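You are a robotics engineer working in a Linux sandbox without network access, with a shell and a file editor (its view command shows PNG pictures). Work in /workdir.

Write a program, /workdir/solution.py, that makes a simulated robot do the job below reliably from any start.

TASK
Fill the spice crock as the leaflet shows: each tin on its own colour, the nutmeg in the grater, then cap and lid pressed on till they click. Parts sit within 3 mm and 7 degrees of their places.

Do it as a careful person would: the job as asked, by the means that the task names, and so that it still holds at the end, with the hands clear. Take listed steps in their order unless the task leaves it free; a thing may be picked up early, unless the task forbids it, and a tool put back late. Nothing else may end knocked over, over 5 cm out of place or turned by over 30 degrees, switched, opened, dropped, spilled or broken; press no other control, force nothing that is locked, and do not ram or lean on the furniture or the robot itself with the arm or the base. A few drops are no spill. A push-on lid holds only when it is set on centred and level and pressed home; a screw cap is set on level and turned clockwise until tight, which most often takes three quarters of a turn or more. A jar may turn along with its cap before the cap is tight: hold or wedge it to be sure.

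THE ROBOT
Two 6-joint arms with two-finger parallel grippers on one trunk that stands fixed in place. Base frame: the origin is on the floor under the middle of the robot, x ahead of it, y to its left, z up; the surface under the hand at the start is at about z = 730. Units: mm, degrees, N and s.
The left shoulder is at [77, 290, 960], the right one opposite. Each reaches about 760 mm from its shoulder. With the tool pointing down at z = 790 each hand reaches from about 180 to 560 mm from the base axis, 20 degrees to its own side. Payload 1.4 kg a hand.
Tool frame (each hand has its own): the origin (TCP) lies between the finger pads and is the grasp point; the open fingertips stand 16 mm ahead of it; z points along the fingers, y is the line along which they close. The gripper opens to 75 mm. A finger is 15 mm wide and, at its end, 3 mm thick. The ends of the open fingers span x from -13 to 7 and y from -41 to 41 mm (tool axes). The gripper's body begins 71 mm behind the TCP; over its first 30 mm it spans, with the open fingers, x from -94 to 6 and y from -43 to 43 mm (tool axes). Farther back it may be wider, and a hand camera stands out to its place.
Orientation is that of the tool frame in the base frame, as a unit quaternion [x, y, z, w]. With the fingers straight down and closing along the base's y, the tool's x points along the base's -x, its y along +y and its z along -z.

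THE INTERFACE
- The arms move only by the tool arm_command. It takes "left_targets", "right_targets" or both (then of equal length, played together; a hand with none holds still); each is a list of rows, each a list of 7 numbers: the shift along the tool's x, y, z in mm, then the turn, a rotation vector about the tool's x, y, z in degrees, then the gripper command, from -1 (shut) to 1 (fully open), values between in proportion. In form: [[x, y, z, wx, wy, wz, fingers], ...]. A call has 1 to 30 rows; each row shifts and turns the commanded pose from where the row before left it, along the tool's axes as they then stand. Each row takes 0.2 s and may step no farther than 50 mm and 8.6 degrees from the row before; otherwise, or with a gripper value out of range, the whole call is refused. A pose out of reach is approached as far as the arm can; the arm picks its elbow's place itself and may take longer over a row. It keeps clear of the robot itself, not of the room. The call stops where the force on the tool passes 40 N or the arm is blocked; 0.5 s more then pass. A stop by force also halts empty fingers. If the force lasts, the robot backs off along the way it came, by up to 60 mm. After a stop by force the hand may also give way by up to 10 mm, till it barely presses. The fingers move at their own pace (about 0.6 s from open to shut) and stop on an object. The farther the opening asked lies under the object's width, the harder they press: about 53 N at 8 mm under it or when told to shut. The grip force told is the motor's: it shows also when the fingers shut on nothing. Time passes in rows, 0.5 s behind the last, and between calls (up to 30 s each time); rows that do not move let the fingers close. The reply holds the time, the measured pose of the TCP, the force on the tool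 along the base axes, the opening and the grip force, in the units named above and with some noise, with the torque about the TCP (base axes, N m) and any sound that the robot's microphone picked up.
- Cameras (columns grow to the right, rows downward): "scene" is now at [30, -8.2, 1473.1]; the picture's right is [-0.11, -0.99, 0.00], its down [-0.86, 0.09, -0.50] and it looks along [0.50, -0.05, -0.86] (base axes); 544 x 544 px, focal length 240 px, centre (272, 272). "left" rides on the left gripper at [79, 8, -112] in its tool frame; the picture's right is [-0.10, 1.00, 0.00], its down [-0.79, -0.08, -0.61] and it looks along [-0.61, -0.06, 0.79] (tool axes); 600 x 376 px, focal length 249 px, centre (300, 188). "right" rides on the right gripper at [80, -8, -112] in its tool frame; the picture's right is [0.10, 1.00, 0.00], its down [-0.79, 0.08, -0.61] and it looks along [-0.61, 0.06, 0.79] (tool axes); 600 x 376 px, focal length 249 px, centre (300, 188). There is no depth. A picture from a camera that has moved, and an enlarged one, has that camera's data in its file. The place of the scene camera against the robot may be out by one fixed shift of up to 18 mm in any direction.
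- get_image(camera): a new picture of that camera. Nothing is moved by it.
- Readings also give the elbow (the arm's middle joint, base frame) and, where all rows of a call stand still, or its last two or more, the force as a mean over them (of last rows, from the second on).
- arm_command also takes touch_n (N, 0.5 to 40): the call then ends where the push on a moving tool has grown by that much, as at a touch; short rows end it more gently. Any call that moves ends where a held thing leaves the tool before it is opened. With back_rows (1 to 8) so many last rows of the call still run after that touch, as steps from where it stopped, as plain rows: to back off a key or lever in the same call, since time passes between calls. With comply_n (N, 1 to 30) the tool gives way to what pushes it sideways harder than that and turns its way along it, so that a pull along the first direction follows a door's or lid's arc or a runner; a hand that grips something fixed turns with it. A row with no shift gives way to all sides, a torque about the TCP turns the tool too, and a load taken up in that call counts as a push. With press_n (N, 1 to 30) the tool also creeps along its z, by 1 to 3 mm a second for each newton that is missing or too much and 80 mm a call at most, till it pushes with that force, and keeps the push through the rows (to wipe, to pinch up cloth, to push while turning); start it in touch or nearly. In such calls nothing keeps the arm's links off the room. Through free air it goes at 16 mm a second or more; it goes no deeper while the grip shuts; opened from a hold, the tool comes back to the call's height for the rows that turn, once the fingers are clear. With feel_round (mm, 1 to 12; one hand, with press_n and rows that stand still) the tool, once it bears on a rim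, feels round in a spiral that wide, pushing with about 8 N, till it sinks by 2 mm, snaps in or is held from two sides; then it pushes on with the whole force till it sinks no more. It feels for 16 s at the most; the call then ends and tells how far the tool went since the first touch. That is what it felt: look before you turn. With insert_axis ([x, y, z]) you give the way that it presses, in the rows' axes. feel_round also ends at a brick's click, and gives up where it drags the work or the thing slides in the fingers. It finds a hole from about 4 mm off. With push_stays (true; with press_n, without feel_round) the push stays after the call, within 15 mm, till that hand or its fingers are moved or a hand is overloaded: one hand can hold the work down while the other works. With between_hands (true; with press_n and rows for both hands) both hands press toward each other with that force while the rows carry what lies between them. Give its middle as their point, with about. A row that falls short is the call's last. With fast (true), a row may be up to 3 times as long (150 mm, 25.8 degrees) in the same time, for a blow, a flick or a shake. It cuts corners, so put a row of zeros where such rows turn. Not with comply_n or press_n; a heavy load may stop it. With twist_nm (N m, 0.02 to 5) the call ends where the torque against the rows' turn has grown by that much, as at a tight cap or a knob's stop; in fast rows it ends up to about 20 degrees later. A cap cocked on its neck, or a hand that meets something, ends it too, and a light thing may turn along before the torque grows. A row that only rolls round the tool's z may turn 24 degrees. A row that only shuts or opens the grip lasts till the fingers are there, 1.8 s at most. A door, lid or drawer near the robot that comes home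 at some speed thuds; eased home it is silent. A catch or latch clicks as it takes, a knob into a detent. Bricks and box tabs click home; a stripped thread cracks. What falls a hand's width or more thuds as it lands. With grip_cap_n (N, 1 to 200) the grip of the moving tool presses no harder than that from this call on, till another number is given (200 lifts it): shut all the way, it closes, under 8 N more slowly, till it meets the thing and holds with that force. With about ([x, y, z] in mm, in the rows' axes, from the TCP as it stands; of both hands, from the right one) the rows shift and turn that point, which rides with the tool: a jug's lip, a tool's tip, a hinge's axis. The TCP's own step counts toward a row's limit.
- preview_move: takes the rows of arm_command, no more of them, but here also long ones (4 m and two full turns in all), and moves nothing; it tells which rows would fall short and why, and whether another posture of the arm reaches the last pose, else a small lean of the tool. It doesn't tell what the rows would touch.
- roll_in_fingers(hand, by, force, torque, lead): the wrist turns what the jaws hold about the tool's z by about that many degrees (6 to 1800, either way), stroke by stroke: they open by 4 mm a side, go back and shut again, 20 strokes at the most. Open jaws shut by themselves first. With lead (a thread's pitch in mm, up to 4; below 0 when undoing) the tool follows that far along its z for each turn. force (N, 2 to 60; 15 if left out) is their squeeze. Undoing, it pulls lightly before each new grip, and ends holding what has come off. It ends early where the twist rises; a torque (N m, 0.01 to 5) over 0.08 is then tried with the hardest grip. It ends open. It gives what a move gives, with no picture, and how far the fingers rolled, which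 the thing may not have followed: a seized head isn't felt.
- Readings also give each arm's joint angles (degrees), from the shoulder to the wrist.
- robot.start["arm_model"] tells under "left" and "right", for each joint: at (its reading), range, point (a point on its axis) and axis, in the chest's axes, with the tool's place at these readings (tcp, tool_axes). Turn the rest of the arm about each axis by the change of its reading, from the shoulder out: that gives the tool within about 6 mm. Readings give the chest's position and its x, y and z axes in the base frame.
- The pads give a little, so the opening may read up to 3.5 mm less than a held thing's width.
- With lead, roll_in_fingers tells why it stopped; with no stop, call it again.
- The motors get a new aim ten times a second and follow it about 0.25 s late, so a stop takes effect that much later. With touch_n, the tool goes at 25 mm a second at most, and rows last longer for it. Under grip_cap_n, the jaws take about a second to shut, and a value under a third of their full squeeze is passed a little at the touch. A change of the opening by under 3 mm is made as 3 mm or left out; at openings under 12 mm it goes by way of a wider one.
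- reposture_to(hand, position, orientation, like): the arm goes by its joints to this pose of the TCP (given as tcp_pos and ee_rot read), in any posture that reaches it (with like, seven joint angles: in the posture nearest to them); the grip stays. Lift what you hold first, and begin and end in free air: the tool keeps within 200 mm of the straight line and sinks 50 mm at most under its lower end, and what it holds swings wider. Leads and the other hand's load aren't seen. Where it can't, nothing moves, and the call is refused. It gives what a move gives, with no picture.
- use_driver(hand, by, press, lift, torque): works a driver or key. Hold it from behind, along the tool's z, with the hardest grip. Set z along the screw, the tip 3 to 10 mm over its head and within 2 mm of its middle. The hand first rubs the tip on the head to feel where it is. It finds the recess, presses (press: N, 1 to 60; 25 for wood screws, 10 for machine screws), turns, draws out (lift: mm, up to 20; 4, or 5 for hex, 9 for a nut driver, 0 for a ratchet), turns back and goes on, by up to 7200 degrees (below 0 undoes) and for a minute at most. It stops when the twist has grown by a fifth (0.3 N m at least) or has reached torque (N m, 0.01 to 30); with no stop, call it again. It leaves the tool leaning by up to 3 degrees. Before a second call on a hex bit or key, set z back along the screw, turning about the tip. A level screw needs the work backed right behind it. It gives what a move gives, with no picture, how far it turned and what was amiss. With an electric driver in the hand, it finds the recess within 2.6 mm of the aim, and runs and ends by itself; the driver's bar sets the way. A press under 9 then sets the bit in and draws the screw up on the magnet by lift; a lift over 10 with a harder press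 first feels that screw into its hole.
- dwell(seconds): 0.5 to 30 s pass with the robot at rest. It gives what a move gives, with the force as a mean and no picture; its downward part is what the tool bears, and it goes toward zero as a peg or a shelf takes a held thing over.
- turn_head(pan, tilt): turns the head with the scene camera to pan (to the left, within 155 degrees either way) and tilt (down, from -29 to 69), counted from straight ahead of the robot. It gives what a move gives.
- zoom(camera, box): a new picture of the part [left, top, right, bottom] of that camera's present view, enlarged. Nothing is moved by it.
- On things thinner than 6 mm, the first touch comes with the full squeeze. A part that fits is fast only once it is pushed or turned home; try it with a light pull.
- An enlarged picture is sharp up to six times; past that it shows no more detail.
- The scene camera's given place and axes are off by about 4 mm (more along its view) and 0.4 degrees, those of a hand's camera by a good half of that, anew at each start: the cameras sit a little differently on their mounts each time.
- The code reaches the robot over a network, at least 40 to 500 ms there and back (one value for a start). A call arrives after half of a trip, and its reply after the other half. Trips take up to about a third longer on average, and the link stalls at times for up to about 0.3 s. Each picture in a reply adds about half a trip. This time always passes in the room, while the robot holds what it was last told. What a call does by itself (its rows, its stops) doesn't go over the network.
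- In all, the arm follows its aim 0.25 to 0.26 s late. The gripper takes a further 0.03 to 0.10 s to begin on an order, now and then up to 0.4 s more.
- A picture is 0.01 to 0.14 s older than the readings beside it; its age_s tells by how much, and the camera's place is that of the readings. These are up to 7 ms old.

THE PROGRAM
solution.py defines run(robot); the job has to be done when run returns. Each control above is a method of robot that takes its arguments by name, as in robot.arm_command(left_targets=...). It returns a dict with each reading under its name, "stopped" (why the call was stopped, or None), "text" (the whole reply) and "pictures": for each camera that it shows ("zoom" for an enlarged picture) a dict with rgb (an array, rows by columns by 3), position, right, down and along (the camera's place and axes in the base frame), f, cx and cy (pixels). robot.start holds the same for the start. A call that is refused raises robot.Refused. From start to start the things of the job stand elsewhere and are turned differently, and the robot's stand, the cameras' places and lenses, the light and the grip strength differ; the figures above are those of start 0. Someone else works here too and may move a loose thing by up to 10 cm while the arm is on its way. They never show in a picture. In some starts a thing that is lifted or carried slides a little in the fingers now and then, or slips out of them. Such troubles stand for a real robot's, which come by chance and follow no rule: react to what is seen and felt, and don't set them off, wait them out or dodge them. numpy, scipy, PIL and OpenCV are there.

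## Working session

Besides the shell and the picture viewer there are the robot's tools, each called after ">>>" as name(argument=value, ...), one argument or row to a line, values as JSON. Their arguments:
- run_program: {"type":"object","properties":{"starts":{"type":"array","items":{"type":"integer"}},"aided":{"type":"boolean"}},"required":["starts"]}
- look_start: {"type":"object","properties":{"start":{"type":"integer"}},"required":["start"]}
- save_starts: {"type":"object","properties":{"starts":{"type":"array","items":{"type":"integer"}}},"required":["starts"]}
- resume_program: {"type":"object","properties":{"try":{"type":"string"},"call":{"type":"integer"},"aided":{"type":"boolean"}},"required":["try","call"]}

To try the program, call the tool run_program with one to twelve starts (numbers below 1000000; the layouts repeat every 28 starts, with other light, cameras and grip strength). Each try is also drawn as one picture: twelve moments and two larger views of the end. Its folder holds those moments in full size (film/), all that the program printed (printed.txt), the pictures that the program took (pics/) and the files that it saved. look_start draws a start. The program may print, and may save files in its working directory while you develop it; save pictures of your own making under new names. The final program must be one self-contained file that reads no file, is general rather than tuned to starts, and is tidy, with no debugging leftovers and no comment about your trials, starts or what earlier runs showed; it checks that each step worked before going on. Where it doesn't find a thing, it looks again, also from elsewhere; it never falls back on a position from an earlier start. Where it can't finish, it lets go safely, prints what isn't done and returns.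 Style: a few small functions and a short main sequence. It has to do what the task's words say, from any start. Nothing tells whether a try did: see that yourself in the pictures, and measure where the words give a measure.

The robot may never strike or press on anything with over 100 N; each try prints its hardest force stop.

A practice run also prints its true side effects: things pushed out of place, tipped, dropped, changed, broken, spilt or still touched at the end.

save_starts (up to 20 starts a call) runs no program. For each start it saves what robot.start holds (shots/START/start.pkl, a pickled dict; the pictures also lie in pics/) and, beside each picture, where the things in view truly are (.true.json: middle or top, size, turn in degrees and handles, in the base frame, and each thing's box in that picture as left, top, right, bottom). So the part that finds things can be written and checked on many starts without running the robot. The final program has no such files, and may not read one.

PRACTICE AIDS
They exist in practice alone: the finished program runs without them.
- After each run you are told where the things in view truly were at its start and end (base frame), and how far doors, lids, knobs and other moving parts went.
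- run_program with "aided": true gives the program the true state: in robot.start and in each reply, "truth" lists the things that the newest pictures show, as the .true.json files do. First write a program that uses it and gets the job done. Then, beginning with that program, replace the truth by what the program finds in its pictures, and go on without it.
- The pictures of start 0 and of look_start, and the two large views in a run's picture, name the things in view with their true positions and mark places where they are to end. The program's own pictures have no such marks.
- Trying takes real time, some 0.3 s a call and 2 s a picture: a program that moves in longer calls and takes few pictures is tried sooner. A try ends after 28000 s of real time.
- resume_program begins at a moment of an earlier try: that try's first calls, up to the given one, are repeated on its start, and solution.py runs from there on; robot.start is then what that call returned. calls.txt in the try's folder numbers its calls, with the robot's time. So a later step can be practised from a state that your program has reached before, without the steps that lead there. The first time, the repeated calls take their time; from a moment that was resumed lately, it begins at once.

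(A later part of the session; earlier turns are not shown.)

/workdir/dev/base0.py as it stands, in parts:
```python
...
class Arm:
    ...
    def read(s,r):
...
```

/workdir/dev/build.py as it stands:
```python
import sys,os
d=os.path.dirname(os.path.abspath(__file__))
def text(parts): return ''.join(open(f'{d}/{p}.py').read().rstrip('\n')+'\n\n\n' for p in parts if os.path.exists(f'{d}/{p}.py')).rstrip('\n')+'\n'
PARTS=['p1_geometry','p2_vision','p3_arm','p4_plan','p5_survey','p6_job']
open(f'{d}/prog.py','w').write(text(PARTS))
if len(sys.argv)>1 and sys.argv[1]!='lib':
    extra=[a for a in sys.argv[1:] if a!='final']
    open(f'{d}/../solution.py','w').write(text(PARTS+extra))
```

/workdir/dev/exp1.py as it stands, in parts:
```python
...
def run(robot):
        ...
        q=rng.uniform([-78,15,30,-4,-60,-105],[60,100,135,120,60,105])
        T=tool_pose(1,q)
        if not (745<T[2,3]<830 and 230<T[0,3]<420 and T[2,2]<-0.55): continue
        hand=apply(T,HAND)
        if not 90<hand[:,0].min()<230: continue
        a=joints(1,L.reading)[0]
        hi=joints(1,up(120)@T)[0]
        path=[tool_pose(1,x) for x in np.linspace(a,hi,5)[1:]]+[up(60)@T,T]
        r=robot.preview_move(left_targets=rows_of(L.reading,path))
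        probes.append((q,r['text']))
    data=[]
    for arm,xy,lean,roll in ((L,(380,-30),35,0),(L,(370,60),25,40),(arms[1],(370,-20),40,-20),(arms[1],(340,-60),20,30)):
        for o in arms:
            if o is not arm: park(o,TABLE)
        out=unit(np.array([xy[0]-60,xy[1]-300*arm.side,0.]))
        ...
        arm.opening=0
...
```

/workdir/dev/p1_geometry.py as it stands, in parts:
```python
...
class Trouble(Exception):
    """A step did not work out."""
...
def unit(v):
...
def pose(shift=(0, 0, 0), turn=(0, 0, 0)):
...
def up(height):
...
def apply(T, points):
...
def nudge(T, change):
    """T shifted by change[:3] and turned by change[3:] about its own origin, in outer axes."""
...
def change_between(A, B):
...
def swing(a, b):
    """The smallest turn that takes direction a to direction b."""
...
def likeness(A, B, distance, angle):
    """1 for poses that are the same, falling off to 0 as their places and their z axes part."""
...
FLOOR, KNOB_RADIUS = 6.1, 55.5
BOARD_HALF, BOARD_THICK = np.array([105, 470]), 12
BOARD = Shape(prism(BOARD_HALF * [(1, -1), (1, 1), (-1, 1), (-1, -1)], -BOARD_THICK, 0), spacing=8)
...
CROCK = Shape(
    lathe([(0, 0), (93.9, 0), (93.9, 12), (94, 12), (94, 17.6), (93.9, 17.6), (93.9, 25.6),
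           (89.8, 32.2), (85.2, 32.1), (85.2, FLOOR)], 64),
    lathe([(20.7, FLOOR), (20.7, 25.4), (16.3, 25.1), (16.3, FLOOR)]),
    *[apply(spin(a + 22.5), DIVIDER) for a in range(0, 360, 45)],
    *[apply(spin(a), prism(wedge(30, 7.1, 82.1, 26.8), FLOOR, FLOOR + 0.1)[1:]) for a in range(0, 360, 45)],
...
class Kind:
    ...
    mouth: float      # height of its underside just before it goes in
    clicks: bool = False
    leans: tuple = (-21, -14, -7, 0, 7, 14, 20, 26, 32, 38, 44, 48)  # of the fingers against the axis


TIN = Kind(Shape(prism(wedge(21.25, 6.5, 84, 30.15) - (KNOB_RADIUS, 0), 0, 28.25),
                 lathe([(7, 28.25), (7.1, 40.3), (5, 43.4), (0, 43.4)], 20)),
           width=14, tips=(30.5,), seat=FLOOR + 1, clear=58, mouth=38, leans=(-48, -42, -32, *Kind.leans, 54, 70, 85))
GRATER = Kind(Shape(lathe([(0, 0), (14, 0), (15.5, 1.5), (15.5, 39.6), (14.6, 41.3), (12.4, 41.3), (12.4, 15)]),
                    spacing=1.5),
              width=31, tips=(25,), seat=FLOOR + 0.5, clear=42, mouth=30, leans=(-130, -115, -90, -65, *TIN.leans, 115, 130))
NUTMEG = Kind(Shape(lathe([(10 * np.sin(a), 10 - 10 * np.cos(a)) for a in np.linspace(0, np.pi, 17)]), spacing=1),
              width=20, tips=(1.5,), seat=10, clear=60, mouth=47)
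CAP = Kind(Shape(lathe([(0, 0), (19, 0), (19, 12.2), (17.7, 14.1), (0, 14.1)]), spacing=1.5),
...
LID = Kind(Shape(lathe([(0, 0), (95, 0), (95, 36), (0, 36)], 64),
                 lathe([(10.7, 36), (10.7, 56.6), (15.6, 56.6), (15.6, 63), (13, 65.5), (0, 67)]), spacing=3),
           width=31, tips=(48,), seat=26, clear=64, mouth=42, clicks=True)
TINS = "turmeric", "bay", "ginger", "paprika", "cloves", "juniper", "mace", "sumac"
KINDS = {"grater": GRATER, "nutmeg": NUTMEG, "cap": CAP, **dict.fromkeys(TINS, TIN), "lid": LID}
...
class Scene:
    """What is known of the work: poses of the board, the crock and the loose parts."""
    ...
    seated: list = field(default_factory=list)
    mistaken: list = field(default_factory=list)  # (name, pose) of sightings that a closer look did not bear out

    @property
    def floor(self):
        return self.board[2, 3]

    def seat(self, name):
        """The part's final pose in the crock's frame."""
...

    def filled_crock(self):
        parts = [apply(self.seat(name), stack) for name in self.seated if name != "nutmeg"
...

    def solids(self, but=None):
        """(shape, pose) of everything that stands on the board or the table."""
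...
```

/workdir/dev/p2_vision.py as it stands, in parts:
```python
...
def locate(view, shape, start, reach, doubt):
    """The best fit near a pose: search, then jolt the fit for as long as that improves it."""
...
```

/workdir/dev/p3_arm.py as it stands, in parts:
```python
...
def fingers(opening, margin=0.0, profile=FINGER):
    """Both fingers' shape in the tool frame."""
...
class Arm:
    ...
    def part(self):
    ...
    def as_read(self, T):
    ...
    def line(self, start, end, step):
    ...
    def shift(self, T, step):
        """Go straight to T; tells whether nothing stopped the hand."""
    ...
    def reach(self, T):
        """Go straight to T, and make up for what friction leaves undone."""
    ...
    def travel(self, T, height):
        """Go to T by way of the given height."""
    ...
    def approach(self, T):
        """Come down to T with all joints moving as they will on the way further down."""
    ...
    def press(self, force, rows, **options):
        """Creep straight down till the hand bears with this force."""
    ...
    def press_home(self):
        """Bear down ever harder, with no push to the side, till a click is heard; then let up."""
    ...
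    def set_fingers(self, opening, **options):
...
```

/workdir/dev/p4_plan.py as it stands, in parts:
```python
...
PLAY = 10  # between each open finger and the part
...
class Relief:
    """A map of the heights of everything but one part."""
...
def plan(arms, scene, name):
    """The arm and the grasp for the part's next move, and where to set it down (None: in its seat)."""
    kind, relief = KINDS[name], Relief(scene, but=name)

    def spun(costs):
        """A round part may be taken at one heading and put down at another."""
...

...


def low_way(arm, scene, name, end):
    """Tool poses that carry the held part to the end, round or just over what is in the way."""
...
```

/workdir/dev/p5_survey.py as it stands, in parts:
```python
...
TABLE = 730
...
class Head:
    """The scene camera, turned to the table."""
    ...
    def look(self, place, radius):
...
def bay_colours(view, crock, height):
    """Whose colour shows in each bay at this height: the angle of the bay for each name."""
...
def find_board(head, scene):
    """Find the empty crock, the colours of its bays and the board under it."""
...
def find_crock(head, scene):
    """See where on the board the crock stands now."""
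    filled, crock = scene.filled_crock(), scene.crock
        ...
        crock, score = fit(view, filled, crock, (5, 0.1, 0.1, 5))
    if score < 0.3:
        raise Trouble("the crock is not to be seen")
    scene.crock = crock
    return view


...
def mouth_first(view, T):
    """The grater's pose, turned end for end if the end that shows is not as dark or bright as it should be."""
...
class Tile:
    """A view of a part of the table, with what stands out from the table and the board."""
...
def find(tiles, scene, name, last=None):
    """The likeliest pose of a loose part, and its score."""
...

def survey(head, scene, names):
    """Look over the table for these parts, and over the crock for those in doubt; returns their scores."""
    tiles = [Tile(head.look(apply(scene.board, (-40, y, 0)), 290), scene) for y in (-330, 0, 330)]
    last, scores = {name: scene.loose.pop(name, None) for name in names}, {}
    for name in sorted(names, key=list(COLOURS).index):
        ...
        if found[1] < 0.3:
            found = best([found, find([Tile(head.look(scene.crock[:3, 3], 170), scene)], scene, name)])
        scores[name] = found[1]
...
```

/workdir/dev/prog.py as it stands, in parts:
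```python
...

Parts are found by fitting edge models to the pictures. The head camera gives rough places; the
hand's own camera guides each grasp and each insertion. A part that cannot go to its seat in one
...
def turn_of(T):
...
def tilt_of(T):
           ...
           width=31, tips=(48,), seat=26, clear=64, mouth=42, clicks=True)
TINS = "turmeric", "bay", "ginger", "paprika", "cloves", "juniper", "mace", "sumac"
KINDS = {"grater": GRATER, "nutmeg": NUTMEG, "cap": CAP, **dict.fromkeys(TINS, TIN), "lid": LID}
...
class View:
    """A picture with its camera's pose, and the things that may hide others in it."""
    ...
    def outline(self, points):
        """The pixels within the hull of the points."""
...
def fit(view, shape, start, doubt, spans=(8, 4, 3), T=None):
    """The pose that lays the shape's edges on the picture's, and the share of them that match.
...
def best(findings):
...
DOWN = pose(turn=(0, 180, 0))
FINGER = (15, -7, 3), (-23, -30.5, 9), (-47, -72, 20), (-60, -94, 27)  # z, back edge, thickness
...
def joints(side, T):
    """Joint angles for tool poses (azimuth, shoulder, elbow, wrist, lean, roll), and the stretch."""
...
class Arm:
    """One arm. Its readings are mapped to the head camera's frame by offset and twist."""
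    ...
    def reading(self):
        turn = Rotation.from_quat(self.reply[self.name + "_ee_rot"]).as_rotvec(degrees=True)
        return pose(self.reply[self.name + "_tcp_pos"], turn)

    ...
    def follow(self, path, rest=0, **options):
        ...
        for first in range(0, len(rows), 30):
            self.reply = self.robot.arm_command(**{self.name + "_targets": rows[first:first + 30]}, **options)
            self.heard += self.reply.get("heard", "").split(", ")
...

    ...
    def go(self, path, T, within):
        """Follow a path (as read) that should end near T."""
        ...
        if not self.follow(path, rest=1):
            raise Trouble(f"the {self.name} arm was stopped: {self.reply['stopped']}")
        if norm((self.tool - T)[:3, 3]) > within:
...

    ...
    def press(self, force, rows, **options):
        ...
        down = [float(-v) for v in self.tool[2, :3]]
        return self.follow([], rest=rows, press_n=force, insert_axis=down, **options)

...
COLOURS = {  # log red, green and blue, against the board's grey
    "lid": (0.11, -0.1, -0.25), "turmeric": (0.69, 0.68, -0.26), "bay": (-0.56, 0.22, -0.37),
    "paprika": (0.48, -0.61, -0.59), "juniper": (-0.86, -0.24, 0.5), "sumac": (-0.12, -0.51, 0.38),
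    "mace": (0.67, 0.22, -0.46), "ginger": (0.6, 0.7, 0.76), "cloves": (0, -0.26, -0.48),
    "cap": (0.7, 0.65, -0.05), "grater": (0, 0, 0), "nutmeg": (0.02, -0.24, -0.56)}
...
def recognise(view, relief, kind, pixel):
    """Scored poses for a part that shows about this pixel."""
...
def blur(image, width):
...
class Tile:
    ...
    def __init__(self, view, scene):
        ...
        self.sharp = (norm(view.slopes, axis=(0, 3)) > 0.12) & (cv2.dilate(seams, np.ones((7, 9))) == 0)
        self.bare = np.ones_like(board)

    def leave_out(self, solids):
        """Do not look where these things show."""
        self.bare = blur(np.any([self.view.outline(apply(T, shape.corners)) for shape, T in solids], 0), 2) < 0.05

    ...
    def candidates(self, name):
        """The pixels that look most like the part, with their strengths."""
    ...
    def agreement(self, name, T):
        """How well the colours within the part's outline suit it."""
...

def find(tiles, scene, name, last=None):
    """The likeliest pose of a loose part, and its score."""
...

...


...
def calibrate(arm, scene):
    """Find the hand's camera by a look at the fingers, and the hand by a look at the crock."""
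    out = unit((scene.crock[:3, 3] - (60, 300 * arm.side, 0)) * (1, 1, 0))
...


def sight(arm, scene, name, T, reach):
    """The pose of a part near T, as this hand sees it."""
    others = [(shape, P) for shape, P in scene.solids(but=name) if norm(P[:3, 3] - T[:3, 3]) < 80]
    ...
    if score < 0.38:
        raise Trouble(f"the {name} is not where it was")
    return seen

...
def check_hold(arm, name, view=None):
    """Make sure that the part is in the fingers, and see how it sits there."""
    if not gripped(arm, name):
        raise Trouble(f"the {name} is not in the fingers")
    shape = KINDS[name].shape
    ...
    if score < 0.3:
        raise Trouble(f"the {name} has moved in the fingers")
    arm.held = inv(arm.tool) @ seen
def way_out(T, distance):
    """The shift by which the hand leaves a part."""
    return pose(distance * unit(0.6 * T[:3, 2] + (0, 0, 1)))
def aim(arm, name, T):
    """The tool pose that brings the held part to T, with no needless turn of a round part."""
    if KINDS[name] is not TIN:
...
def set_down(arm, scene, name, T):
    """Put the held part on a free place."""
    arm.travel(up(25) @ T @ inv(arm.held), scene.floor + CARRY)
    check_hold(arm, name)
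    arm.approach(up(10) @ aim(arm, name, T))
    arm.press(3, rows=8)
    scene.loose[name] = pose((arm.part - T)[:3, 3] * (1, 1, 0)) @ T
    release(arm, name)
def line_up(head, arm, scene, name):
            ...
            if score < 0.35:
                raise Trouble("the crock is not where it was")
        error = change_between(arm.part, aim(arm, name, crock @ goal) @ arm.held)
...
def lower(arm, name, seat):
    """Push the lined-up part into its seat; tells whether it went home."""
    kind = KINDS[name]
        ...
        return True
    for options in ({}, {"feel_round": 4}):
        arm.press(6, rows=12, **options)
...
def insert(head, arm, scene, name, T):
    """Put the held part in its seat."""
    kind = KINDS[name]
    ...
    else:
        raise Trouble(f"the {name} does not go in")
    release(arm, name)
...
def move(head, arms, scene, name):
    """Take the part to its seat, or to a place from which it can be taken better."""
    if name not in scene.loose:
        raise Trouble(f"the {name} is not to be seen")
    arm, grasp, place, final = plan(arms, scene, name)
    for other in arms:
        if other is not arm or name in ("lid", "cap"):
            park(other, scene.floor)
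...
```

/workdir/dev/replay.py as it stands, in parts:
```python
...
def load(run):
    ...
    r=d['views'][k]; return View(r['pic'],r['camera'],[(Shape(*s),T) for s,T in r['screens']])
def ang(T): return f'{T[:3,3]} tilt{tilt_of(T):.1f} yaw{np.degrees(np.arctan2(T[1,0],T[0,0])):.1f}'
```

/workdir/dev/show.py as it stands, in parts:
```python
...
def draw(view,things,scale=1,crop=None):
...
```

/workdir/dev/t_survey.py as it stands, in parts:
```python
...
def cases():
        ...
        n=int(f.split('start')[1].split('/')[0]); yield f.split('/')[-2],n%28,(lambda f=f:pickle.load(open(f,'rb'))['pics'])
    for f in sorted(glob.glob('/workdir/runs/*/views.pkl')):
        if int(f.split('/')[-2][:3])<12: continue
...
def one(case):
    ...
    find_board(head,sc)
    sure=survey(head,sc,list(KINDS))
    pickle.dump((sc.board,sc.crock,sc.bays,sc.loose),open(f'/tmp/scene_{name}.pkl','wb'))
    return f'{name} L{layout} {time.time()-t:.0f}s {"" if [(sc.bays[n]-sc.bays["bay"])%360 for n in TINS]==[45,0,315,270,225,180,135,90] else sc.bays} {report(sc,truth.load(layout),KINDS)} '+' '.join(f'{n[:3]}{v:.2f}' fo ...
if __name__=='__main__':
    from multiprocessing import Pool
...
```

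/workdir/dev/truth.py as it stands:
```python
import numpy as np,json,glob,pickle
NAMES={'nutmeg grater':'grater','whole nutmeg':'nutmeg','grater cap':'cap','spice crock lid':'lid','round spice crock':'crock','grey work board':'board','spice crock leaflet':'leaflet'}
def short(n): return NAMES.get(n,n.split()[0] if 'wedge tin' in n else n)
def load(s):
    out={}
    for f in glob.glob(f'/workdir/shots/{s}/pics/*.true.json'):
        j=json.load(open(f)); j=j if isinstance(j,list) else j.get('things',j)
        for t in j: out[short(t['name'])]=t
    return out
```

```bash
cd /workdir; cp dev/p6_job.py dev/old_p6.txt; cat > dev/p6_job.py <<'EOF'
# ---------------------------------------------------------------- handling a part

CARRY = 140  # height of the empty hand over the board between places


def sight(arm, scene, name, T, reach):
    """The pose of a part near T, as this hand sees it."""
    kind = KINDS[name]
    others = [(shape, P) for shape, P in scene.solids(but=name) if norm(P[:3, 3] - T[:3, 3]) < 80]
    view = arm.look(kind.shape, T, reach + 8, others)
    seen, score = locate(view, kind.shape, T, reach, (10, 10, 4, 8))
    if score < kind.sure or norm((seen - T)[:2, 3]) > reach + 5:
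        scene.mistaken.append((name, T))
        raise Trouble(f"the {name} is not where it was")
    return mouth_first(view, seen) if kind is GRATER else seen


def gripped(arm, name):
    return arm.held is not None and -5 < arm.width - KINDS[name].width < 3


def check_hold(arm, name, view=None):
    """Make sure that the part is in the fingers, and see how it sits there."""
    if not gripped(arm, name):
        raise Trouble(f"the {name} is not in the fingers")
    shape = KINDS[name].shape
    seen, score = locate(view or arm.look(shape, arm.part, 15), shape, arm.part, 10, (5, 3 if view else 5, 5, 8))
    if score < 0.3:
        raise Trouble(f"the {name} has moved in the fingers")
    arm.held = inv(arm.tool) @ seen


def way_out(T, distance):
    """The shift by which the hand leaves a part."""
    return pose(distance * unit(0.6 * T[:3, 2] + (0, 0, 1)))


def aim(arm, name, T):
    """The tool pose that brings the held part to T, with no needless turn of a round part."""
    if KINDS[name] is not TIN:
        T = nudge(arm.part, np.r_[(T - arm.part)[:3, 3], swing(arm.part[:3, 2], T[:3, 2])])
    return T @ inv(arm.held)


def pick(arm, scene, name, grasp):
    """Take the part up, unless it lies otherwise than was thought."""
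    thought, arm.opening = scene.loose[name], KINDS[name].width + 2 * PLAY
    arm.travel(way_out(thought, 55) @ thought @ grasp, scene.floor + CARRY)
    T = scene.loose[name] = sight(arm, scene, name, thought, 28)
    if likeness(T, thought, 50, 15) < 0.3:
        return False
    arm.approach(way_out(T, 22) @ T @ grasp)
    T = sight(arm, scene, name, T, 8)
    arm.reach(T @ grasp)
    arm.held = inv(arm.tool) @ T
    arm.set_fingers(0, grip_cap_n=20 if name == "nutmeg" else 200)
    arm.shift(way_out(T, 30) @ arm.tool, step=10)
    check_hold(arm, name)
    return True


def carry(arm, scene, name, T):
    """Take the held part to T."""
    end = T @ inv(arm.held)
    way = [arm.as_read(P) for P in (arm.tool, *low_way(arm, scene, name, end), end)]
    arm.go([P for a, b in zip(way, way[1:]) for P in arm.line(a, b, 20)], end, within=40)


def release(arm, name):
    T, arm.held = arm.part, None
    arm.set_fingers(KINDS[name].width + PLAY)
    arm.shift(way_out(T, 40) @ arm.tool, step=10)


def set_down(arm, scene, name, let_go, rest):
    """Put the held part on a free place."""
    carry(arm, scene, name, up(25) @ let_go)
    check_hold(arm, name)
    arm.approach(up(10) @ aim(arm, name, let_go))
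    arm.press(3, rows=8)
    scene.loose[name] = pose((arm.part - let_go)[:3, 3] * (1, 1, 0)) @ rest
    release(arm, name)


def line_up(head, arm, scene, name):
    """Bring the held part over its seat; returns the seat's pose as seen."""
    kind, filled, crock = KINDS[name], scene.filled_crock(), scene.crock
    over = up(kind.clear - kind.seat) @ scene.seat(name)
    for attempt in range(7):
        arm.approach(aim(arm, name, crock @ over))
        view = head.look(apply(crock, (0, 0, 50)), 150) if kind is LID else arm.look(kind.shape, arm.part, 50)
        check_hold(arm, name, view)
        if kind is not LID:
            view.screens.append((kind.shape, arm.part))
            crock, score = locate(view, filled, crock, 6 if attempt else 25, (10, 10, 3, 3))
            if score < 0.3:
                raise Trouble("the crock is not where it was")
        error = change_between(arm.part, aim(arm, name, crock @ over) @ arm.held)
        if norm(error[:2]) < kind.within + 0.15 * attempt and abs(error[2]) < 5 and norm(error[3:]) < 1.5:
            break
    return crock @ scene.seat(name)


def lower(arm, name, seat):
    """Push the lined-up part into its seat; tells whether it went home."""
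    kind = KINDS[name]
    arm.heard.clear()
    arm.shift(up(min(kind.mouth - kind.seat - (arm.part - seat)[2, 3], 0)) @ arm.tool, step=4)
    if kind is NUTMEG:
        return norm((arm.part - seat)[:2, 3]) < 6
    for options in ({}, {"feel_round": 4}):
        arm.press(6, rows=12, **options)
        if not gripped(arm, name):
            raise Trouble(f"the {name} is not in the fingers")
        if kind.clicks and ((arm.part - seat)[2, 3] < 7 or options):
            arm.press_home()
        if "snap" in arm.heard if kind.clicks else (arm.part - seat)[2, 3] < 4:
            return True
    return False


def insert(head, arm, scene, name, T):
    """Put the held part in its seat."""
    over = scene.floor + KINDS[name].clear + 15
    carry(arm, scene, name, up(over - T[2, 3]) @ T)
    for _ in range(3):
        if lower(arm, name, line_up(head, arm, scene, name)):
            scene.seated.append(name)
            del scene.loose[name]
            return release(arm, name)
        arm.shift(up(over - arm.part[2, 3]) @ arm.tool, step=6)
    raise Trouble(f"the {name} does not go in")


def move(head, arms, scene, name):
    """Take the part to its seat, or to a place from which it can be taken better."""
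    for _ in range(2):
        arm, grasp, (let_go, rest), final = plan(arms, scene, name)
        park([other for other in arms if other is not arm], scene.floor)
        if pick(arm, scene, name, grasp):
            return insert(head, arm, scene, name, rest) if final else set_down(arm, scene, name, let_go, rest)


def let_go(arm, scene, name):
    """Put back what is still held, or note that it slipped out over its seat."""
    if gripped(arm, name):
        with suppress(Trouble):
            return set_down(arm, scene, name, scene.loose[name], scene.loose[name])
    seat = scene.crock @ scene.seat(name)
    if gripped(arm, name):
        arm.press(3, rows=20)
    if norm((arm.part - seat)[:2, 3]) < 12:
        scene.loose[name] = seat
        scene.seated += [name] * (name == "nutmeg")
    release(arm, name)


# ---------------------------------------------------------------- the job

def park(arms, floor):
    """Take these hands out of the way and out of the head's view."""
    for arm in arms:
        if not arm.parked:
            arm.travel(pose((150, 560 * arm.side, 1000), (0, 0, 30 * arm.side)) @ DOWN, floor + CARRY)
        arm.parked = True


def calibrate(head, arm, scene):
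    """Find the hand's camera by a look at the fingers, and the hand by a look at the crock."""
    for lean in (14, 6, 22):
        crock, arm.opening = scene.crock, 60
        out = unit((crock[:3, 3] - (60, 300 * arm.side, 0)) * (1, 1, 0))
        over = pose(crock[:3, 3] - 35 * out + (0, 0, 135), swing((1, 0, 0), out))
        arm.travel(over @ pose(turn=(0, -lean, 0)) @ DOWN, scene.floor + CARRY)
        tips = fingers(arm.width, profile=FINGER[:2])
        view = arm.look(tips, arm.tool, 10)
        view.screens = []
        seen, sure = locate(view, tips, arm.tool, 10, (6, 6, 0.1, 0.1))
        arm.mount = inv(seen) @ view.camera if sure > 0.3 else arm.given_mount
        seen, score = locate(arm.look(CROCK, crock, 35), CROCK, crock, 45, (20, 20, 5, 8))
        tool, reading = crock @ inv(seen) @ arm.tool, arm.reading
        park([arm], scene.floor)
        find_crock(head, scene)
        if sure > 0.3 and score > 0.45 and norm((scene.crock - crock)[:3, 3]) < 4:
            arm.offset = pose((tool - reading)[:3, 3])
            arm.twist = inv(arm.offset @ reading) @ tool
            return
    raise Trouble(f"the {arm.name} hand does not see its fingers and the crock")


def look_about(arm, scene):
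    """A view from this hand of its half of the table."""
    arm.opening = 75
    arm.travel(pose((480, 290 * arm.side, scene.floor + 190)) @ DOWN, scene.floor + CARRY)
    view = arm.look(BOARD, scene.board, 0)
    park([arm], scene.floor)
    return view


def stays_in(head, view, scene, name):
    """Whether the part is seen in its seat or, as the nutmeg does not show there, nowhere else."""
    if name == "nutmeg":
        found = survey(head, scene, [name])[name] > 0.55
        scene.loose.pop(name, None)
        return not found
    seat = scene.crock @ scene.seat(name)
    view.screens = scene.solids(but=name) if name != "lid" else []
    seen, score = fit(view, KINDS[name].shape, seat, (5, 1, 3, 6))
    return score > 0.2 and likeness(seen, seat, 6, 10) > 0.3


def take_stock(head, arms, scene):
    """With the hands clear, see where everything is and whether the last part stays in its seat."""
    for arm in arms:
        if arm.held is not None:
            let_go(arm, scene, scene.todo[0])
    park(arms, scene.floor)
    view = find_crock(head, scene)
    if scene.seated and not stays_in(head, view, scene, scene.seated[-1]):
        scene.loose[scene.seated[-1]] = scene.crock @ scene.seat(scene.seated[-1])
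        scene.seated.pop()
    if scene.todo == ["lid"] and scene.seated[-1] in TINS and bay_colours(view, scene.crock, 35) != scene.bays:
        print("The tins do not all seem to be on their own colours.")
    scores = survey(head, scene, scene.todo)
    for name in scene.todo[:1]:
        if scores[name] < 0.25:
            survey(head, scene, [name], [look_about(arm, scene) for arm in arms])


def fill(head, arms, scene):
    """Move part after part, looking afresh before each move."""
    moves = []
    while len(moves) < 10 or len(set(moves[-10:])) > 1:
        try:
            moves.append(len(scene.seated))
            take_stock(head, arms, scene)
            if not scene.todo:
                return
            move(head, arms, scene, scene.todo[0])
        except Trouble as trouble:
            print(f"Looking again: {trouble}.")
            for arm in arms:
                arm.shunned += [arm.goal] * (not arm.parked)
    raise Trouble("the same step fails again and again")


def run(robot):
    arms, scene = (Arm(robot, "left", 1), Arm(robot, "right", -1)), Scene()
    try:
        park(arms, TABLE)
        head = Head(robot)
        find_board(head, scene)
        for arm in arms:
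            calibrate(head, arm, scene)
        fill(head, arms, scene)
        print("The crock is filled and closed.")
    except (Trouble, robot.Refused) as trouble:
        print(f"Stopped: {trouble}. Not in place: {', '.join(scene.todo)}.")
        for arm in arms:
            with suppress(Trouble, robot.Refused):
                if arm.held is not None:
                    let_go(arm, scene, scene.todo[0])
                park([arm], TABLE + BOARD_THICK)
EOF
python3 - <<'EOF'
import re
p='/workdir/dev/p1_geometry.py'; s=open(p).read()
s=s.replace('''    clicks: bool = False
''','''    within: float = 1.2  # how well it has to be lined up
    sure: float = 0.38   # the least share of its edges that a hand's camera must see
    clicks: bool = False
''')
s=s.replace("seat=FLOOR + 1, clear=58, mouth=38, leans=","seat=FLOOR + 1, clear=58, mouth=38, within=1.8,\n           leans=")
s=s.replace("width=20, tips=(1.5,), seat=10, clear=60, mouth=47)","width=20, tips=(1.5,), seat=10, clear=60, mouth=48, within=2.5, sure=0.6)")
s=s.replace('''    def seat(self, name):''','''    @property
    def todo(self):
        return [name for name in KINDS if name not in self.seated]

    def seat(self, name):''')
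open(p,'w').write(s)
p='/workdir/dev/p5_survey.py'; s=open(p).read()
s=s.replace('''    if score < 0.3:
        raise Trouble("the crock is not to be seen")
    scene.crock = crock
    return view''','''    if score > 0.3:
        scene.crock = crock
    return view''')
s=s.replace('"""See where on the board the crock stands now."""','"""See where on the board the crock stands now, unless something hides it."""')
s=s.replace('''def survey(head, scene, names):''','''def survey(head, scene, names, more_views=()):''')
s=s.replace('''    tiles = [Tile(head.look(apply(scene.board, (-40, y, 0)), 290), scene) for y in (-330, 0, 330)]
''','''    views = [head.look(apply(scene.board, (-40, y, 0)), 290) for y in (-330, 0, 330)]
    tiles = [Tile(view, scene) for view in (*views, *more_views)]
''')
s=s.replace("find([Tile(head.look(scene.crock[:3, 3], 170), scene)], scene, name)])","find([Tile(head.look(scene.crock[:3, 3], 170), scene)], scene, name, last[name])])")
open(p,'w').write(s)
p='/workdir/dev/p4_plan.py'; s=open(p).read()
s=s.replace('''    kind, relief = KINDS[name], Relief(scene, but=name)

    def spun''','''    if name not in scene.loose:
        raise Trouble(f"the {name} is not to be seen")
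    kind, relief = KINDS[name], Relief(scene, but=name)

    def spun''')
s=s.replace('''"""The arm and the grasp for the part's next move, and where to set it down (None: in its seat)."""''','''"""The arm and the grasp for the part's next move, the place where it ends, and whether that is its seat."""''')
open(p,'w').write(s)
EOF
python3 dev/build.py lib; ls /tmp/scene_*.pkl | wc -l
```

```text
20
```

```bash
cd /workdir; python3 - <<'EOF'
p='/workdir/dev/p1_geometry.py'; s=open(p).read()
s=s.replace('''    mistaken: list''','''    unchecked: str = None  # the part just put in
    mistaken: list''')
s=s.replace('''    def filled_crock(self):''','''    def put_in(self, name):
        self.seated.append(name)
        self.unchecked = name
        del self.loose[name]

    def filled_crock(self):''')
open(p,'w').write(s)
p='/workdir/dev/p6_job.py'; s=open(p).read()
s=s.replace('''            scene.seated.append(name)
            del scene.loose[name]
            return release''','''            scene.put_in(name)
            return release''')
s=s.replace('''        scene.seated += [name] * (name == "nutmeg")
''','''        if name == "nutmeg":
            scene.put_in(name)
''')
a=s.index('def stays_in'); b=s.index('def run(robot)')
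s=s[:a]+'''def stays_in(head, view, scene, name):
    """Whether the part is seen in its seat or, as the nutmeg does not show there, nowhere else."""
    if name == "nutmeg":
        return find(tiles_of(head, scene), scene, name)[1] < 0.55
    seat = scene.crock @ scene.seat(name)
    view.screens = scene.solids(but=name)
    seen, score = fit(view, KINDS[name].shape, seat, (5, 1, 3, 6))
    return score > 0.2 and likeness(seen, seat, 6, 10) > 0.3


def take_stock(head, arms, scene):
    """With the hands clear, see whether the last step has worked and where everything is now."""
    for arm in arms:
        if arm.held is not None:
            let_go(arm, scene, scene.todo[0])
    park(arms, scene.floor)
    view, name, scene.unchecked = find_crock(head, scene), scene.unchecked, None
    if name and not stays_in(head, view, scene, name):
        scene.seated.remove(name)
        scene.loose[name] = scene.crock @ scene.seat(name)
    if name == scene.seated[-1:] == TINS[-1] and bay_colours(view, scene.crock, 35) != scene.bays:
        print("The tins do not all seem to be on their own colours.")
    if scene.todo and survey(tiles_of(head, scene), head, scene)[scene.todo[0]] < 0.25:
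        survey(tiles_of(head, scene, [look_about(arm, scene) for arm in arms]), head, scene)


def fill(head, arms, scene):
    """Move part after part, looking afresh before each move."""
    stages = []
    while stages.count(len(scene.seated)) < 10:
        stages.append(len(scene.seated))
        try:
            take_stock(head, arms, scene)
            if not scene.todo:
                return
            move(head, arms, scene, scene.todo[0])
        except Trouble as trouble:
            print(f"Looking again: {trouble}.")
            for arm in arms:
                arm.shunned += [] if arm.parked else [arm.goal]
        for arm in arms if scene.unchecked else ():
            arm.shunned.clear()
    raise Trouble("the same step fails again and again")


'''+s[b:]
s=s.replace("if name == scene.seated[-1:] == TINS[-1] and","if name == TINS[-1] and")
s=s.replace("def set_down(arm, scene, name, let_go, rest):","def set_down(arm, scene, name, T, rest):").replace("up(25) @ let_go)","up(25) @ T)").replace("aim(arm, name, let_go))","aim(arm, name, T))").replace("(arm.part - let_go)","(arm.part - T)")
s=s.replace('"""Put the held part on a free place."""','"""Let go of the held part at T, on a free place where it comes to rest."""')
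s=s.replace("arm, grasp, (let_go, rest), final","arm, grasp, (T, rest), final").replace("insert(head, arm, scene, name, rest) if final else set_down(arm, scene, name, let_go, rest)","insert(head, arm, scene, name, T) if final else set_down(arm, scene, name, T, rest)")
open(p,'w').write(s)
p='/workdir/dev/p5_survey.py'; s=open(p).read()
a=s.index('def find(tiles')
s=s[:a]+'''def tiles_of(head, scene, more_views=()):
    views = [head.look(apply(scene.board, (-40, y, 0)), 290) for y in (-330, 0, 330)]
    return [Tile(view, scene) for view in (*views, *more_views)]


def find(tiles, scene, name, last=None, on_crock=False):
    """The likeliest pose of a loose part, and its score."""
    def rated(tile, T, score):
        trust = np.prod([1 - 0.5 * likeness(T, P, 25, 40) for other, P in scene.mistaken if other == name])
        return T, score * tile.agreement(name, T) * trust

    for tile in tiles:
        tile.leave_out([] if on_crock else scene.solids(but=name))
    kind, findings = KINDS[name], [(None, 0.0)]
    if last is not None:
        findings += [rated(tile, *fit(tile.view, kind.shape, last, (10, 4, 2, 10))) for tile in tiles]
    relief = Relief(replace(scene, loose={}), but=name, margin=1)
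    spots = sorted((spot for tile in tiles for spot in tile.candidates(name)), key=lambda spot: -spot[0])
    for _, tile, pixel in spots[:8 if kind in (TIN, LID) else 24]:
        if best(findings)[1] < 0.55:
            findings += [rated(tile, *found) for found in recognise(tile.view, relief, kind, pixel)]
    return best(findings)


def survey(tiles, head, scene):
    """Look over the table for the loose parts, and over the crock for those in doubt; returns their scores."""
    last, scene.loose, scores = scene.loose, {}, {}
    for name in sorted(scene.todo, key=list(COLOURS).index):
        found = find(tiles, scene, name, last.get(name))
        if found[1] < 0.3:
            close = Tile(head.look(scene.crock[:3, 3], 170), scene)
            found = best([found, find([close], scene, name, last.get(name), on_crock=True)])
        scores[name] = found[1]
        if found[1] > 0.12:
            scene.loose[name] = found[0]
    return scores
'''
s=s.replace('''        self.bare = np.ones_like(board)
''','''        self.bare = None
''')
s=s.replace('''        self.bare = blur(np.any([self.view.outline(apply(T, shape.corners)) for shape, T in solids], 0), 2) < 0.05''','''        outlines = [self.view.outline(apply(T, shape.corners)) for shape, T in solids]
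        self.bare = blur(sum(outlines, np.zeros(self.free.shape)), 2) < 0.05''')
open(p,'w').write(s)
p='/workdir/dev/t_survey.py'; s=open(p).read()
s=s.replace("sure=survey(head,sc,list(KINDS))","sure=survey(tiles_of(head,sc),head,sc)")
open(p,'w').write(s)
EOF
python3 dev/build.py lib
cat > dev/t_plan.py <<'EOF'
import sys,pickle,glob,time; sys.path.insert(0,'/workdir/dev')
from prog import *
np.set_printoptions(precision=0,suppress=True,linewidth=200)
class R: start=pickle.load(open('/workdir/shots/0/start.pkl','rb'))
def one(f):
    board,crock,bays,loose=pickle.load(open(f,'rb'))
    sc=Scene(board,crock,bays,loose); arms=(Arm(R,'left',1),Arm(R,'right',-1)); out=[]; t=time.time()
    for a in arms: a.offset=pose((0,0,board[2,3]-742))
    for name in KINDS:
        s=''
        for k in range(5):
            try: arm,g,(T,rest),final=plan(arms,sc,name)
            except Trouble as e: s+='FAIL'; sc.put_in(name) if name in sc.loose else None; break
            lean=np.degrees(np.arctan2(g[2,0]*0+np.hypot(g[0,2],g[1,2]),-g[2,2]))
            s+=f'{arm.name[0]}{lean:.0f}'+('' if final else '>')
            if final: sc.put_in(name); break
            sc.loose[name]=rest
        else: s+='LOOP'; sc.put_in(name)
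        out.append(f'{name[:3]}:{s}')
    n=int(f.split('start')[1][:-4])
    return f'L{n%28} {time.time()-t:.0f}s '+' '.join(out)
if __name__=='__main__':
    from multiprocessing import Pool
    fs=[f for f in sorted(glob.glob('/tmp/scene_*.pkl')) if len(sys.argv)<2 or any(a in f for a in sys.argv[1:])]
    with Pool(2) as p:
        for r in p.imap(one,fs): print(r,flush=True)
EOF
OMP_NUM_THREADS=1 python3 dev/t_plan.py 017 013
```

```text
L0 0s gra:l20 nut:l26 cap:l26 tur:r32 bay:r32 gin:r20 pap:r14 clo:r7 jun:r26 mac:r20 sum:r26 lid:l26
L1 7s gra:l48>r26 nut:l32 cap:l32 tur:r26>l32 bay:r7>r32 gin:r32 pap:r21 clo:r20 jun:r32>r20 mac:r26 sum:r14>l26 lid:l32
L14 7s gra:l26 nut:l26 cap:l26 tur:r32>l26 bay:l85>l48>l32 gin:r38 pap:r32 clo:r26 jun:r32 mac:r38 sum:r0>l20 lid:l26
L2 11s gra:l26 nut:l26 cap:l54>l26 tur:r20>l26 bay:r14>l32 gin:r26 pap:r20 clo:r14 jun:r32 mac:r20 sum:r7>l20 lid:l26
L3 0s gra:l26 nut:l26 cap:l26 tur:r32 bay:r21 gin:r20 pap:r14 clo:r7 jun:r20 mac:r20 sum:r21 lid:l26
L4 7s gra:l26 nut:l32 cap:l60>l26 tur:r32>l32 bay:r0>l38 gin:r38 pap:r32 clo:r21 jun:r38 mac:r32 sum:r38 lid:l32
L5 6s gra:l130>l48 nut:l32 cap:l32 tur:r26>r32 bay:r32 gin:r32 pap:r20 clo:r21 jun:r38>r20 mac:r26 sum:r32 lid:l38
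L6 1s gra:l70>l44 nut:l20 cap:l20 tur:r32 bay:r32 gin:r20 pap:r14 clo:r7 jun:r20 mac:r20 sum:r26 lid:l26
L7 1s gra:l20 nut:l26 cap:l32 tur:r20>l20 bay:r32 gin:r26 pap:r20 clo:r21 jun:r20 mac:r26 sum:r32 lid:l20
L8 0s gra:l38 nut:l38 cap:l38 tur:r26 bay:r21 gin:r14 pap:r21 clo:r14 jun:r26 mac:r14 sum:r14 lid:r32
L9 2s gra:l20 nut:l20 cap:l32 tur:r38 bay:r38 gin:r32 pap:r20 clo:r20 jun:r26 mac:r26 sum:r7>l14 lid:l20
L10 0s gra:l20 nut:l20 cap:l20 tur:r32 bay:r32 gin:r20 pap:r14 clo:r0 jun:r14 mac:r20 sum:r26 lid:l20
L11 4s gra:l14 nut:l26 cap:l32 tur:r20>l20 bay:r7>l26 gin:r38>l26 pap:r20 clo:r20 jun:r20 mac:r26 sum:r32 lid:l20
L12 4s gra:l115>l44 nut:l20 cap:l20 tur:r20>l26 bay:r7>l26 gin:r26 pap:r20 clo:r14 jun:r26 mac:r26 sum:r32 lid:l20
L13 0s gra:l32 nut:l32 cap:l32 tur:r32 bay:r21 gin:r20 pap:r14 clo:r7 jun:r26 mac:r14 sum:r26 lid:l32
L15 1s gra:l32 nut:l26 cap:l32 tur:r20>l26 bay:r32 gin:r26 pap:r20 clo:r20 jun:r21 mac:r20 sum:r32 lid:l26
```

```bash
cd /workdir; cat > dev/debug.py <<'EOF'
import sys, time, pickle, functools, traceback, json, os, builtins
sys.path.insert(0, '/workdir/dev')
from truth import short
from show import draw
from PIL import Image
np.set_printoptions(precision=1, suppress=True, linewidth=220)
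_LOG = open('log.txt', 'w', buffering=1); _D = dict(depth=0, views=[], truth={}, t=0, n=0, fresh={})
def _log(*a): builtins.print('  ' * _D['depth'] + ' '.join(str(x) for x in a), file=_LOG)
def print(*a): _log('PRINT', *a); builtins.print(*a)
def _p(T): return f'{T[:3,3]}'
def _ang(T): return f'tilt{tilt_of(T):.1f} yaw{np.degrees(np.arctan2(T[1,0],T[0,0])):.1f}'
def _wrap(name, before=None, after=None, owner=None):
    f = getattr(owner, name) if owner else globals()[name]
    @functools.wraps(f)
    def g(*a, **k):
        if before: _log(f'[{_D["t"]:.0f} #{_D["n"]}]', name, before(*a, **k))
        _D['depth'] += bool(before)
        try: r = f(*a, **k)
        except Trouble as e:
            if not hasattr(e, 'told'): _log('TROUBLE', e); e.told = 1
            raise
        finally: _D['depth'] -= bool(before)
        if after:
            m = after(r, *a, **k)
            if m: _log(name, '->', m)
        return r
    setattr(owner, name, g) if owner else globals().__setitem__(name, g)
class _Robot:
    def __init__(s, r): s._r, s.start, s.Refused = r, r.start, r.Refused
    def __getattr__(s, n):
        def call(**k):
            r = getattr(s._r, n)(**k); _D['t'] = r.get('time', _D['t']); _D['n'] += 1
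            if n == 'zoom': _D['fresh'] = {short(t['name']): t for t in r.get('truth') or []}
            for t in r.get('truth') or []:
                o = _D['truth'].get(short(t['name'])); _D['truth'][short(t['name'])] = t
                if o and 'centre' in t and norm(np.subtract(o['centre'], t['centre'])) > 2.5 and short(t['name']) != _D.get('part'): _log('MOVED', short(t['name']), o['centre'], t['centre'], t.get('tilt'))
            if n == 'arm_command':
                h = 'left' if 'left_targets' in k else 'right'
                extra = {a: b for a, b in r.items() if not a.startswith(('stop', 'left', 'right', 'chest', 'head')) and a not in ('time', 'text', 'pictures', 'truth')}
                opts = {a: b for a, b in k.items() if 'targets' not in a and a != 'insert_axis'}
                if r['stopped'] or extra or 'press_n' in opts: _log('CMD', _D['n'], opts, 'stopped:', (r['stopped'] or '')[:110], extra, 'F', r[h + '_force'], 'w', r[h + '_width'], r[h + '_tcp_pos'])
            return r
        return call
_view_init = View.__init__
def _init(self, picture, camera, screens=()):
    _view_init(self, picture, camera, screens); self.rec = dict(pic=picture, camera=camera, screens=[(s.stacks, T) for s, T in screens], fits=[], n=_D['n'], seated=list(_D['scene'].seated) if 'scene' in _D else [], truth=_D['fresh'])
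    self.k = len(_D['views']); _D['views'].append(self.rec)
View.__init__ = _init
def _name(shape): return next((n for n, k in KINDS.items() if k.shape is shape), 'board' if shape is BOARD else 'crock' if len(shape.stacks) > 2 else 'fingers').replace('turmeric', 'tin')
def _note(view, shape, T, score, start):
    if _D.get('quiet'): return
    _log(f'v{view.k} {_name(shape)} {score:.2f}', _p(T), _ang(T), 'moved', change_between(start, T))
    view.rec['fits'].append((_name(shape), T, score)); view.drawn = getattr(view, 'drawn', {}); view.drawn[_name(shape)] = (shape, T)
    os.makedirs('fits', exist_ok=True); Image.fromarray(draw(view, list(view.drawn.values()))).save(f'fits/v{view.k:03d}.jpg', quality=92)
def _quiet(f, note=None):
    def g(*a, **k):
        q = _D.get('quiet'); _D['quiet'] = 1
        try: r = f(*a, **k)
        finally: _D['quiet'] = q
        if note: note(r, *a)
        return r
    return g
search = _quiet(search)
locate = _quiet(locate, lambda r, view, shape, T, *a: _note(view, shape, *r, T))
fit = _quiet(fit, lambda r, view, shape, T, *a: _note(view, shape, *r, T))
find = _quiet(find)
_filled = Scene.filled_crock
def _fc(self): _D['scene'] = self; return _filled(self)
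Scene.filled_crock = _fc
def _surveyed(r, tiles, head, scene):
    old = _D.get('loose', {}); _D['loose'] = dict(scene.loose); _D['views'][tiles[0].view.k]['scene'] = (scene.board, scene.crock, scene.bays, dict(scene.loose), list(scene.seated))
    return f'v{tiles[0].view.k} ' + ' | '.join(f'{n} {v:.2f}' + (f' {_p(scene.loose[n])} {_ang(scene.loose[n])}' if n in scene.loose and (n not in old or norm((old[n] - scene.loose[n])[:3, 3]) > 5) else '') for n, v in r.items() if n not in old or n not in scene.loose or v < .4 or norm((old[n] - scene.loose[n])[:3, 3]) > 5)
_wrap('survey', None, _surveyed)
def _lean(G): return f'lean {np.degrees(np.arctan2(-G[2,0], -G[2,2])):.0f}'
def _q(arm, T): q, s = joints(arm.side, arm.as_read(T)); return f'q{np.round(q).astype(int)} s{s:.0f}'
def _planned(r, arms, scene, name):
    _D['part'] = name
    return f'{name} {r[0].name} {_lean(r[1])} pick {_q(r[0], scene.loose[name] @ r[1])} put {_p(r[2][0])} {_q(r[0], r[2][0] @ r[1])} final {r[3]}'
_wrap('plan', None, _planned)
_wrap('insert', lambda head, arm, scene, name, *a: f'{arm.name} {name}')
_wrap('lower', None, lambda r, arm, name, seat: f'{r} {name} {change_between(seat, arm.part)[:5]}')
_wrap('stays_in', None, lambda r, head, view, scene, name: f'{name} {r} {_true(name)}')
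for _n in ('pick', 'set_down', 'let_go'): _wrap(_n, lambda arm, scene, name, *a: f'{arm.name} {name}')
_wrap('calibrate', lambda head, arm, scene: arm.name, lambda r, head, arm, scene: f'offset {_p(arm.offset)} twist {turn_of(arm.twist)} mount {(arm.mount - arm.given_mount)[:3,3]}')
_wrap('reach', None, lambda r, arm, T, *a, **k: f'off {change_between(T, arm.tool)}', Arm)
_wrap('set_fingers', None, lambda r, arm, o, **k: None if o else f'w {arm.width}', Arm)
def _true(name):
    t = _D['truth']
    if name not in t or 'crock' not in t: return ''
    d = np.subtract(t[name]['centre'], t['crock']['centre'])
    if name in TINS: return f'true r{norm(d[:2]):.1f} z{t[name]["centre"][2]} t{t[name]["tilt"]}'
    return f'true {d[:2]} z{t[name]["centre"][2]} t{t[name]["tilt"]}'
def _lined(r, head, arm, scene, name):
    _D['seat'] = r; return f'{change_between(r, arm.part)[:5]} {_true(name)}'
_wrap('line_up', None, _lined)
for _n in ('press', 'bend'): _wrap(_n, None, lambda r, arm, *a, **k: f'at {change_between(_D["seat"], arm.part)[:5]} F{arm.force}' if arm.held is not None and 'seat' in _D and norm((_D['seat'] - arm.part)[:3, 3]) < 50 else None, Arm)
_run = run
def run(robot):
    t0 = time.time()
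    try: _run(_Robot(robot))
    except Exception: _log(traceback.format_exc()[-700:]); print(traceback.format_exc()[-100:])
    _log('END', _D['scene'].seated if 'scene' in _D else '')
    _log('END', _D['t'], 'real', time.time() - t0, 'cpu', time.process_time())
    pickle.dump(dict(views=_D['views'], truth=_D['truth'], bays=_D['scene'].bays), open('views.pkl', 'wb'))
EOF
python3 dev/build.py debug; python3 -m pyflakes dev/prog.py 2>/dev/null; OMP_NUM_THREADS=1 timeout 500 python3 dev/t_survey.py 017_start31 017_start43
```

```text
017_start31 L3 17s  [] 
017_start43 L15 37s  ['grater [-2.5 -0.2  1. ] dt7/0 dy0', 'cloves [202.1 -10.4  15.8] dt-90/90 dy0'] clo0.34
```

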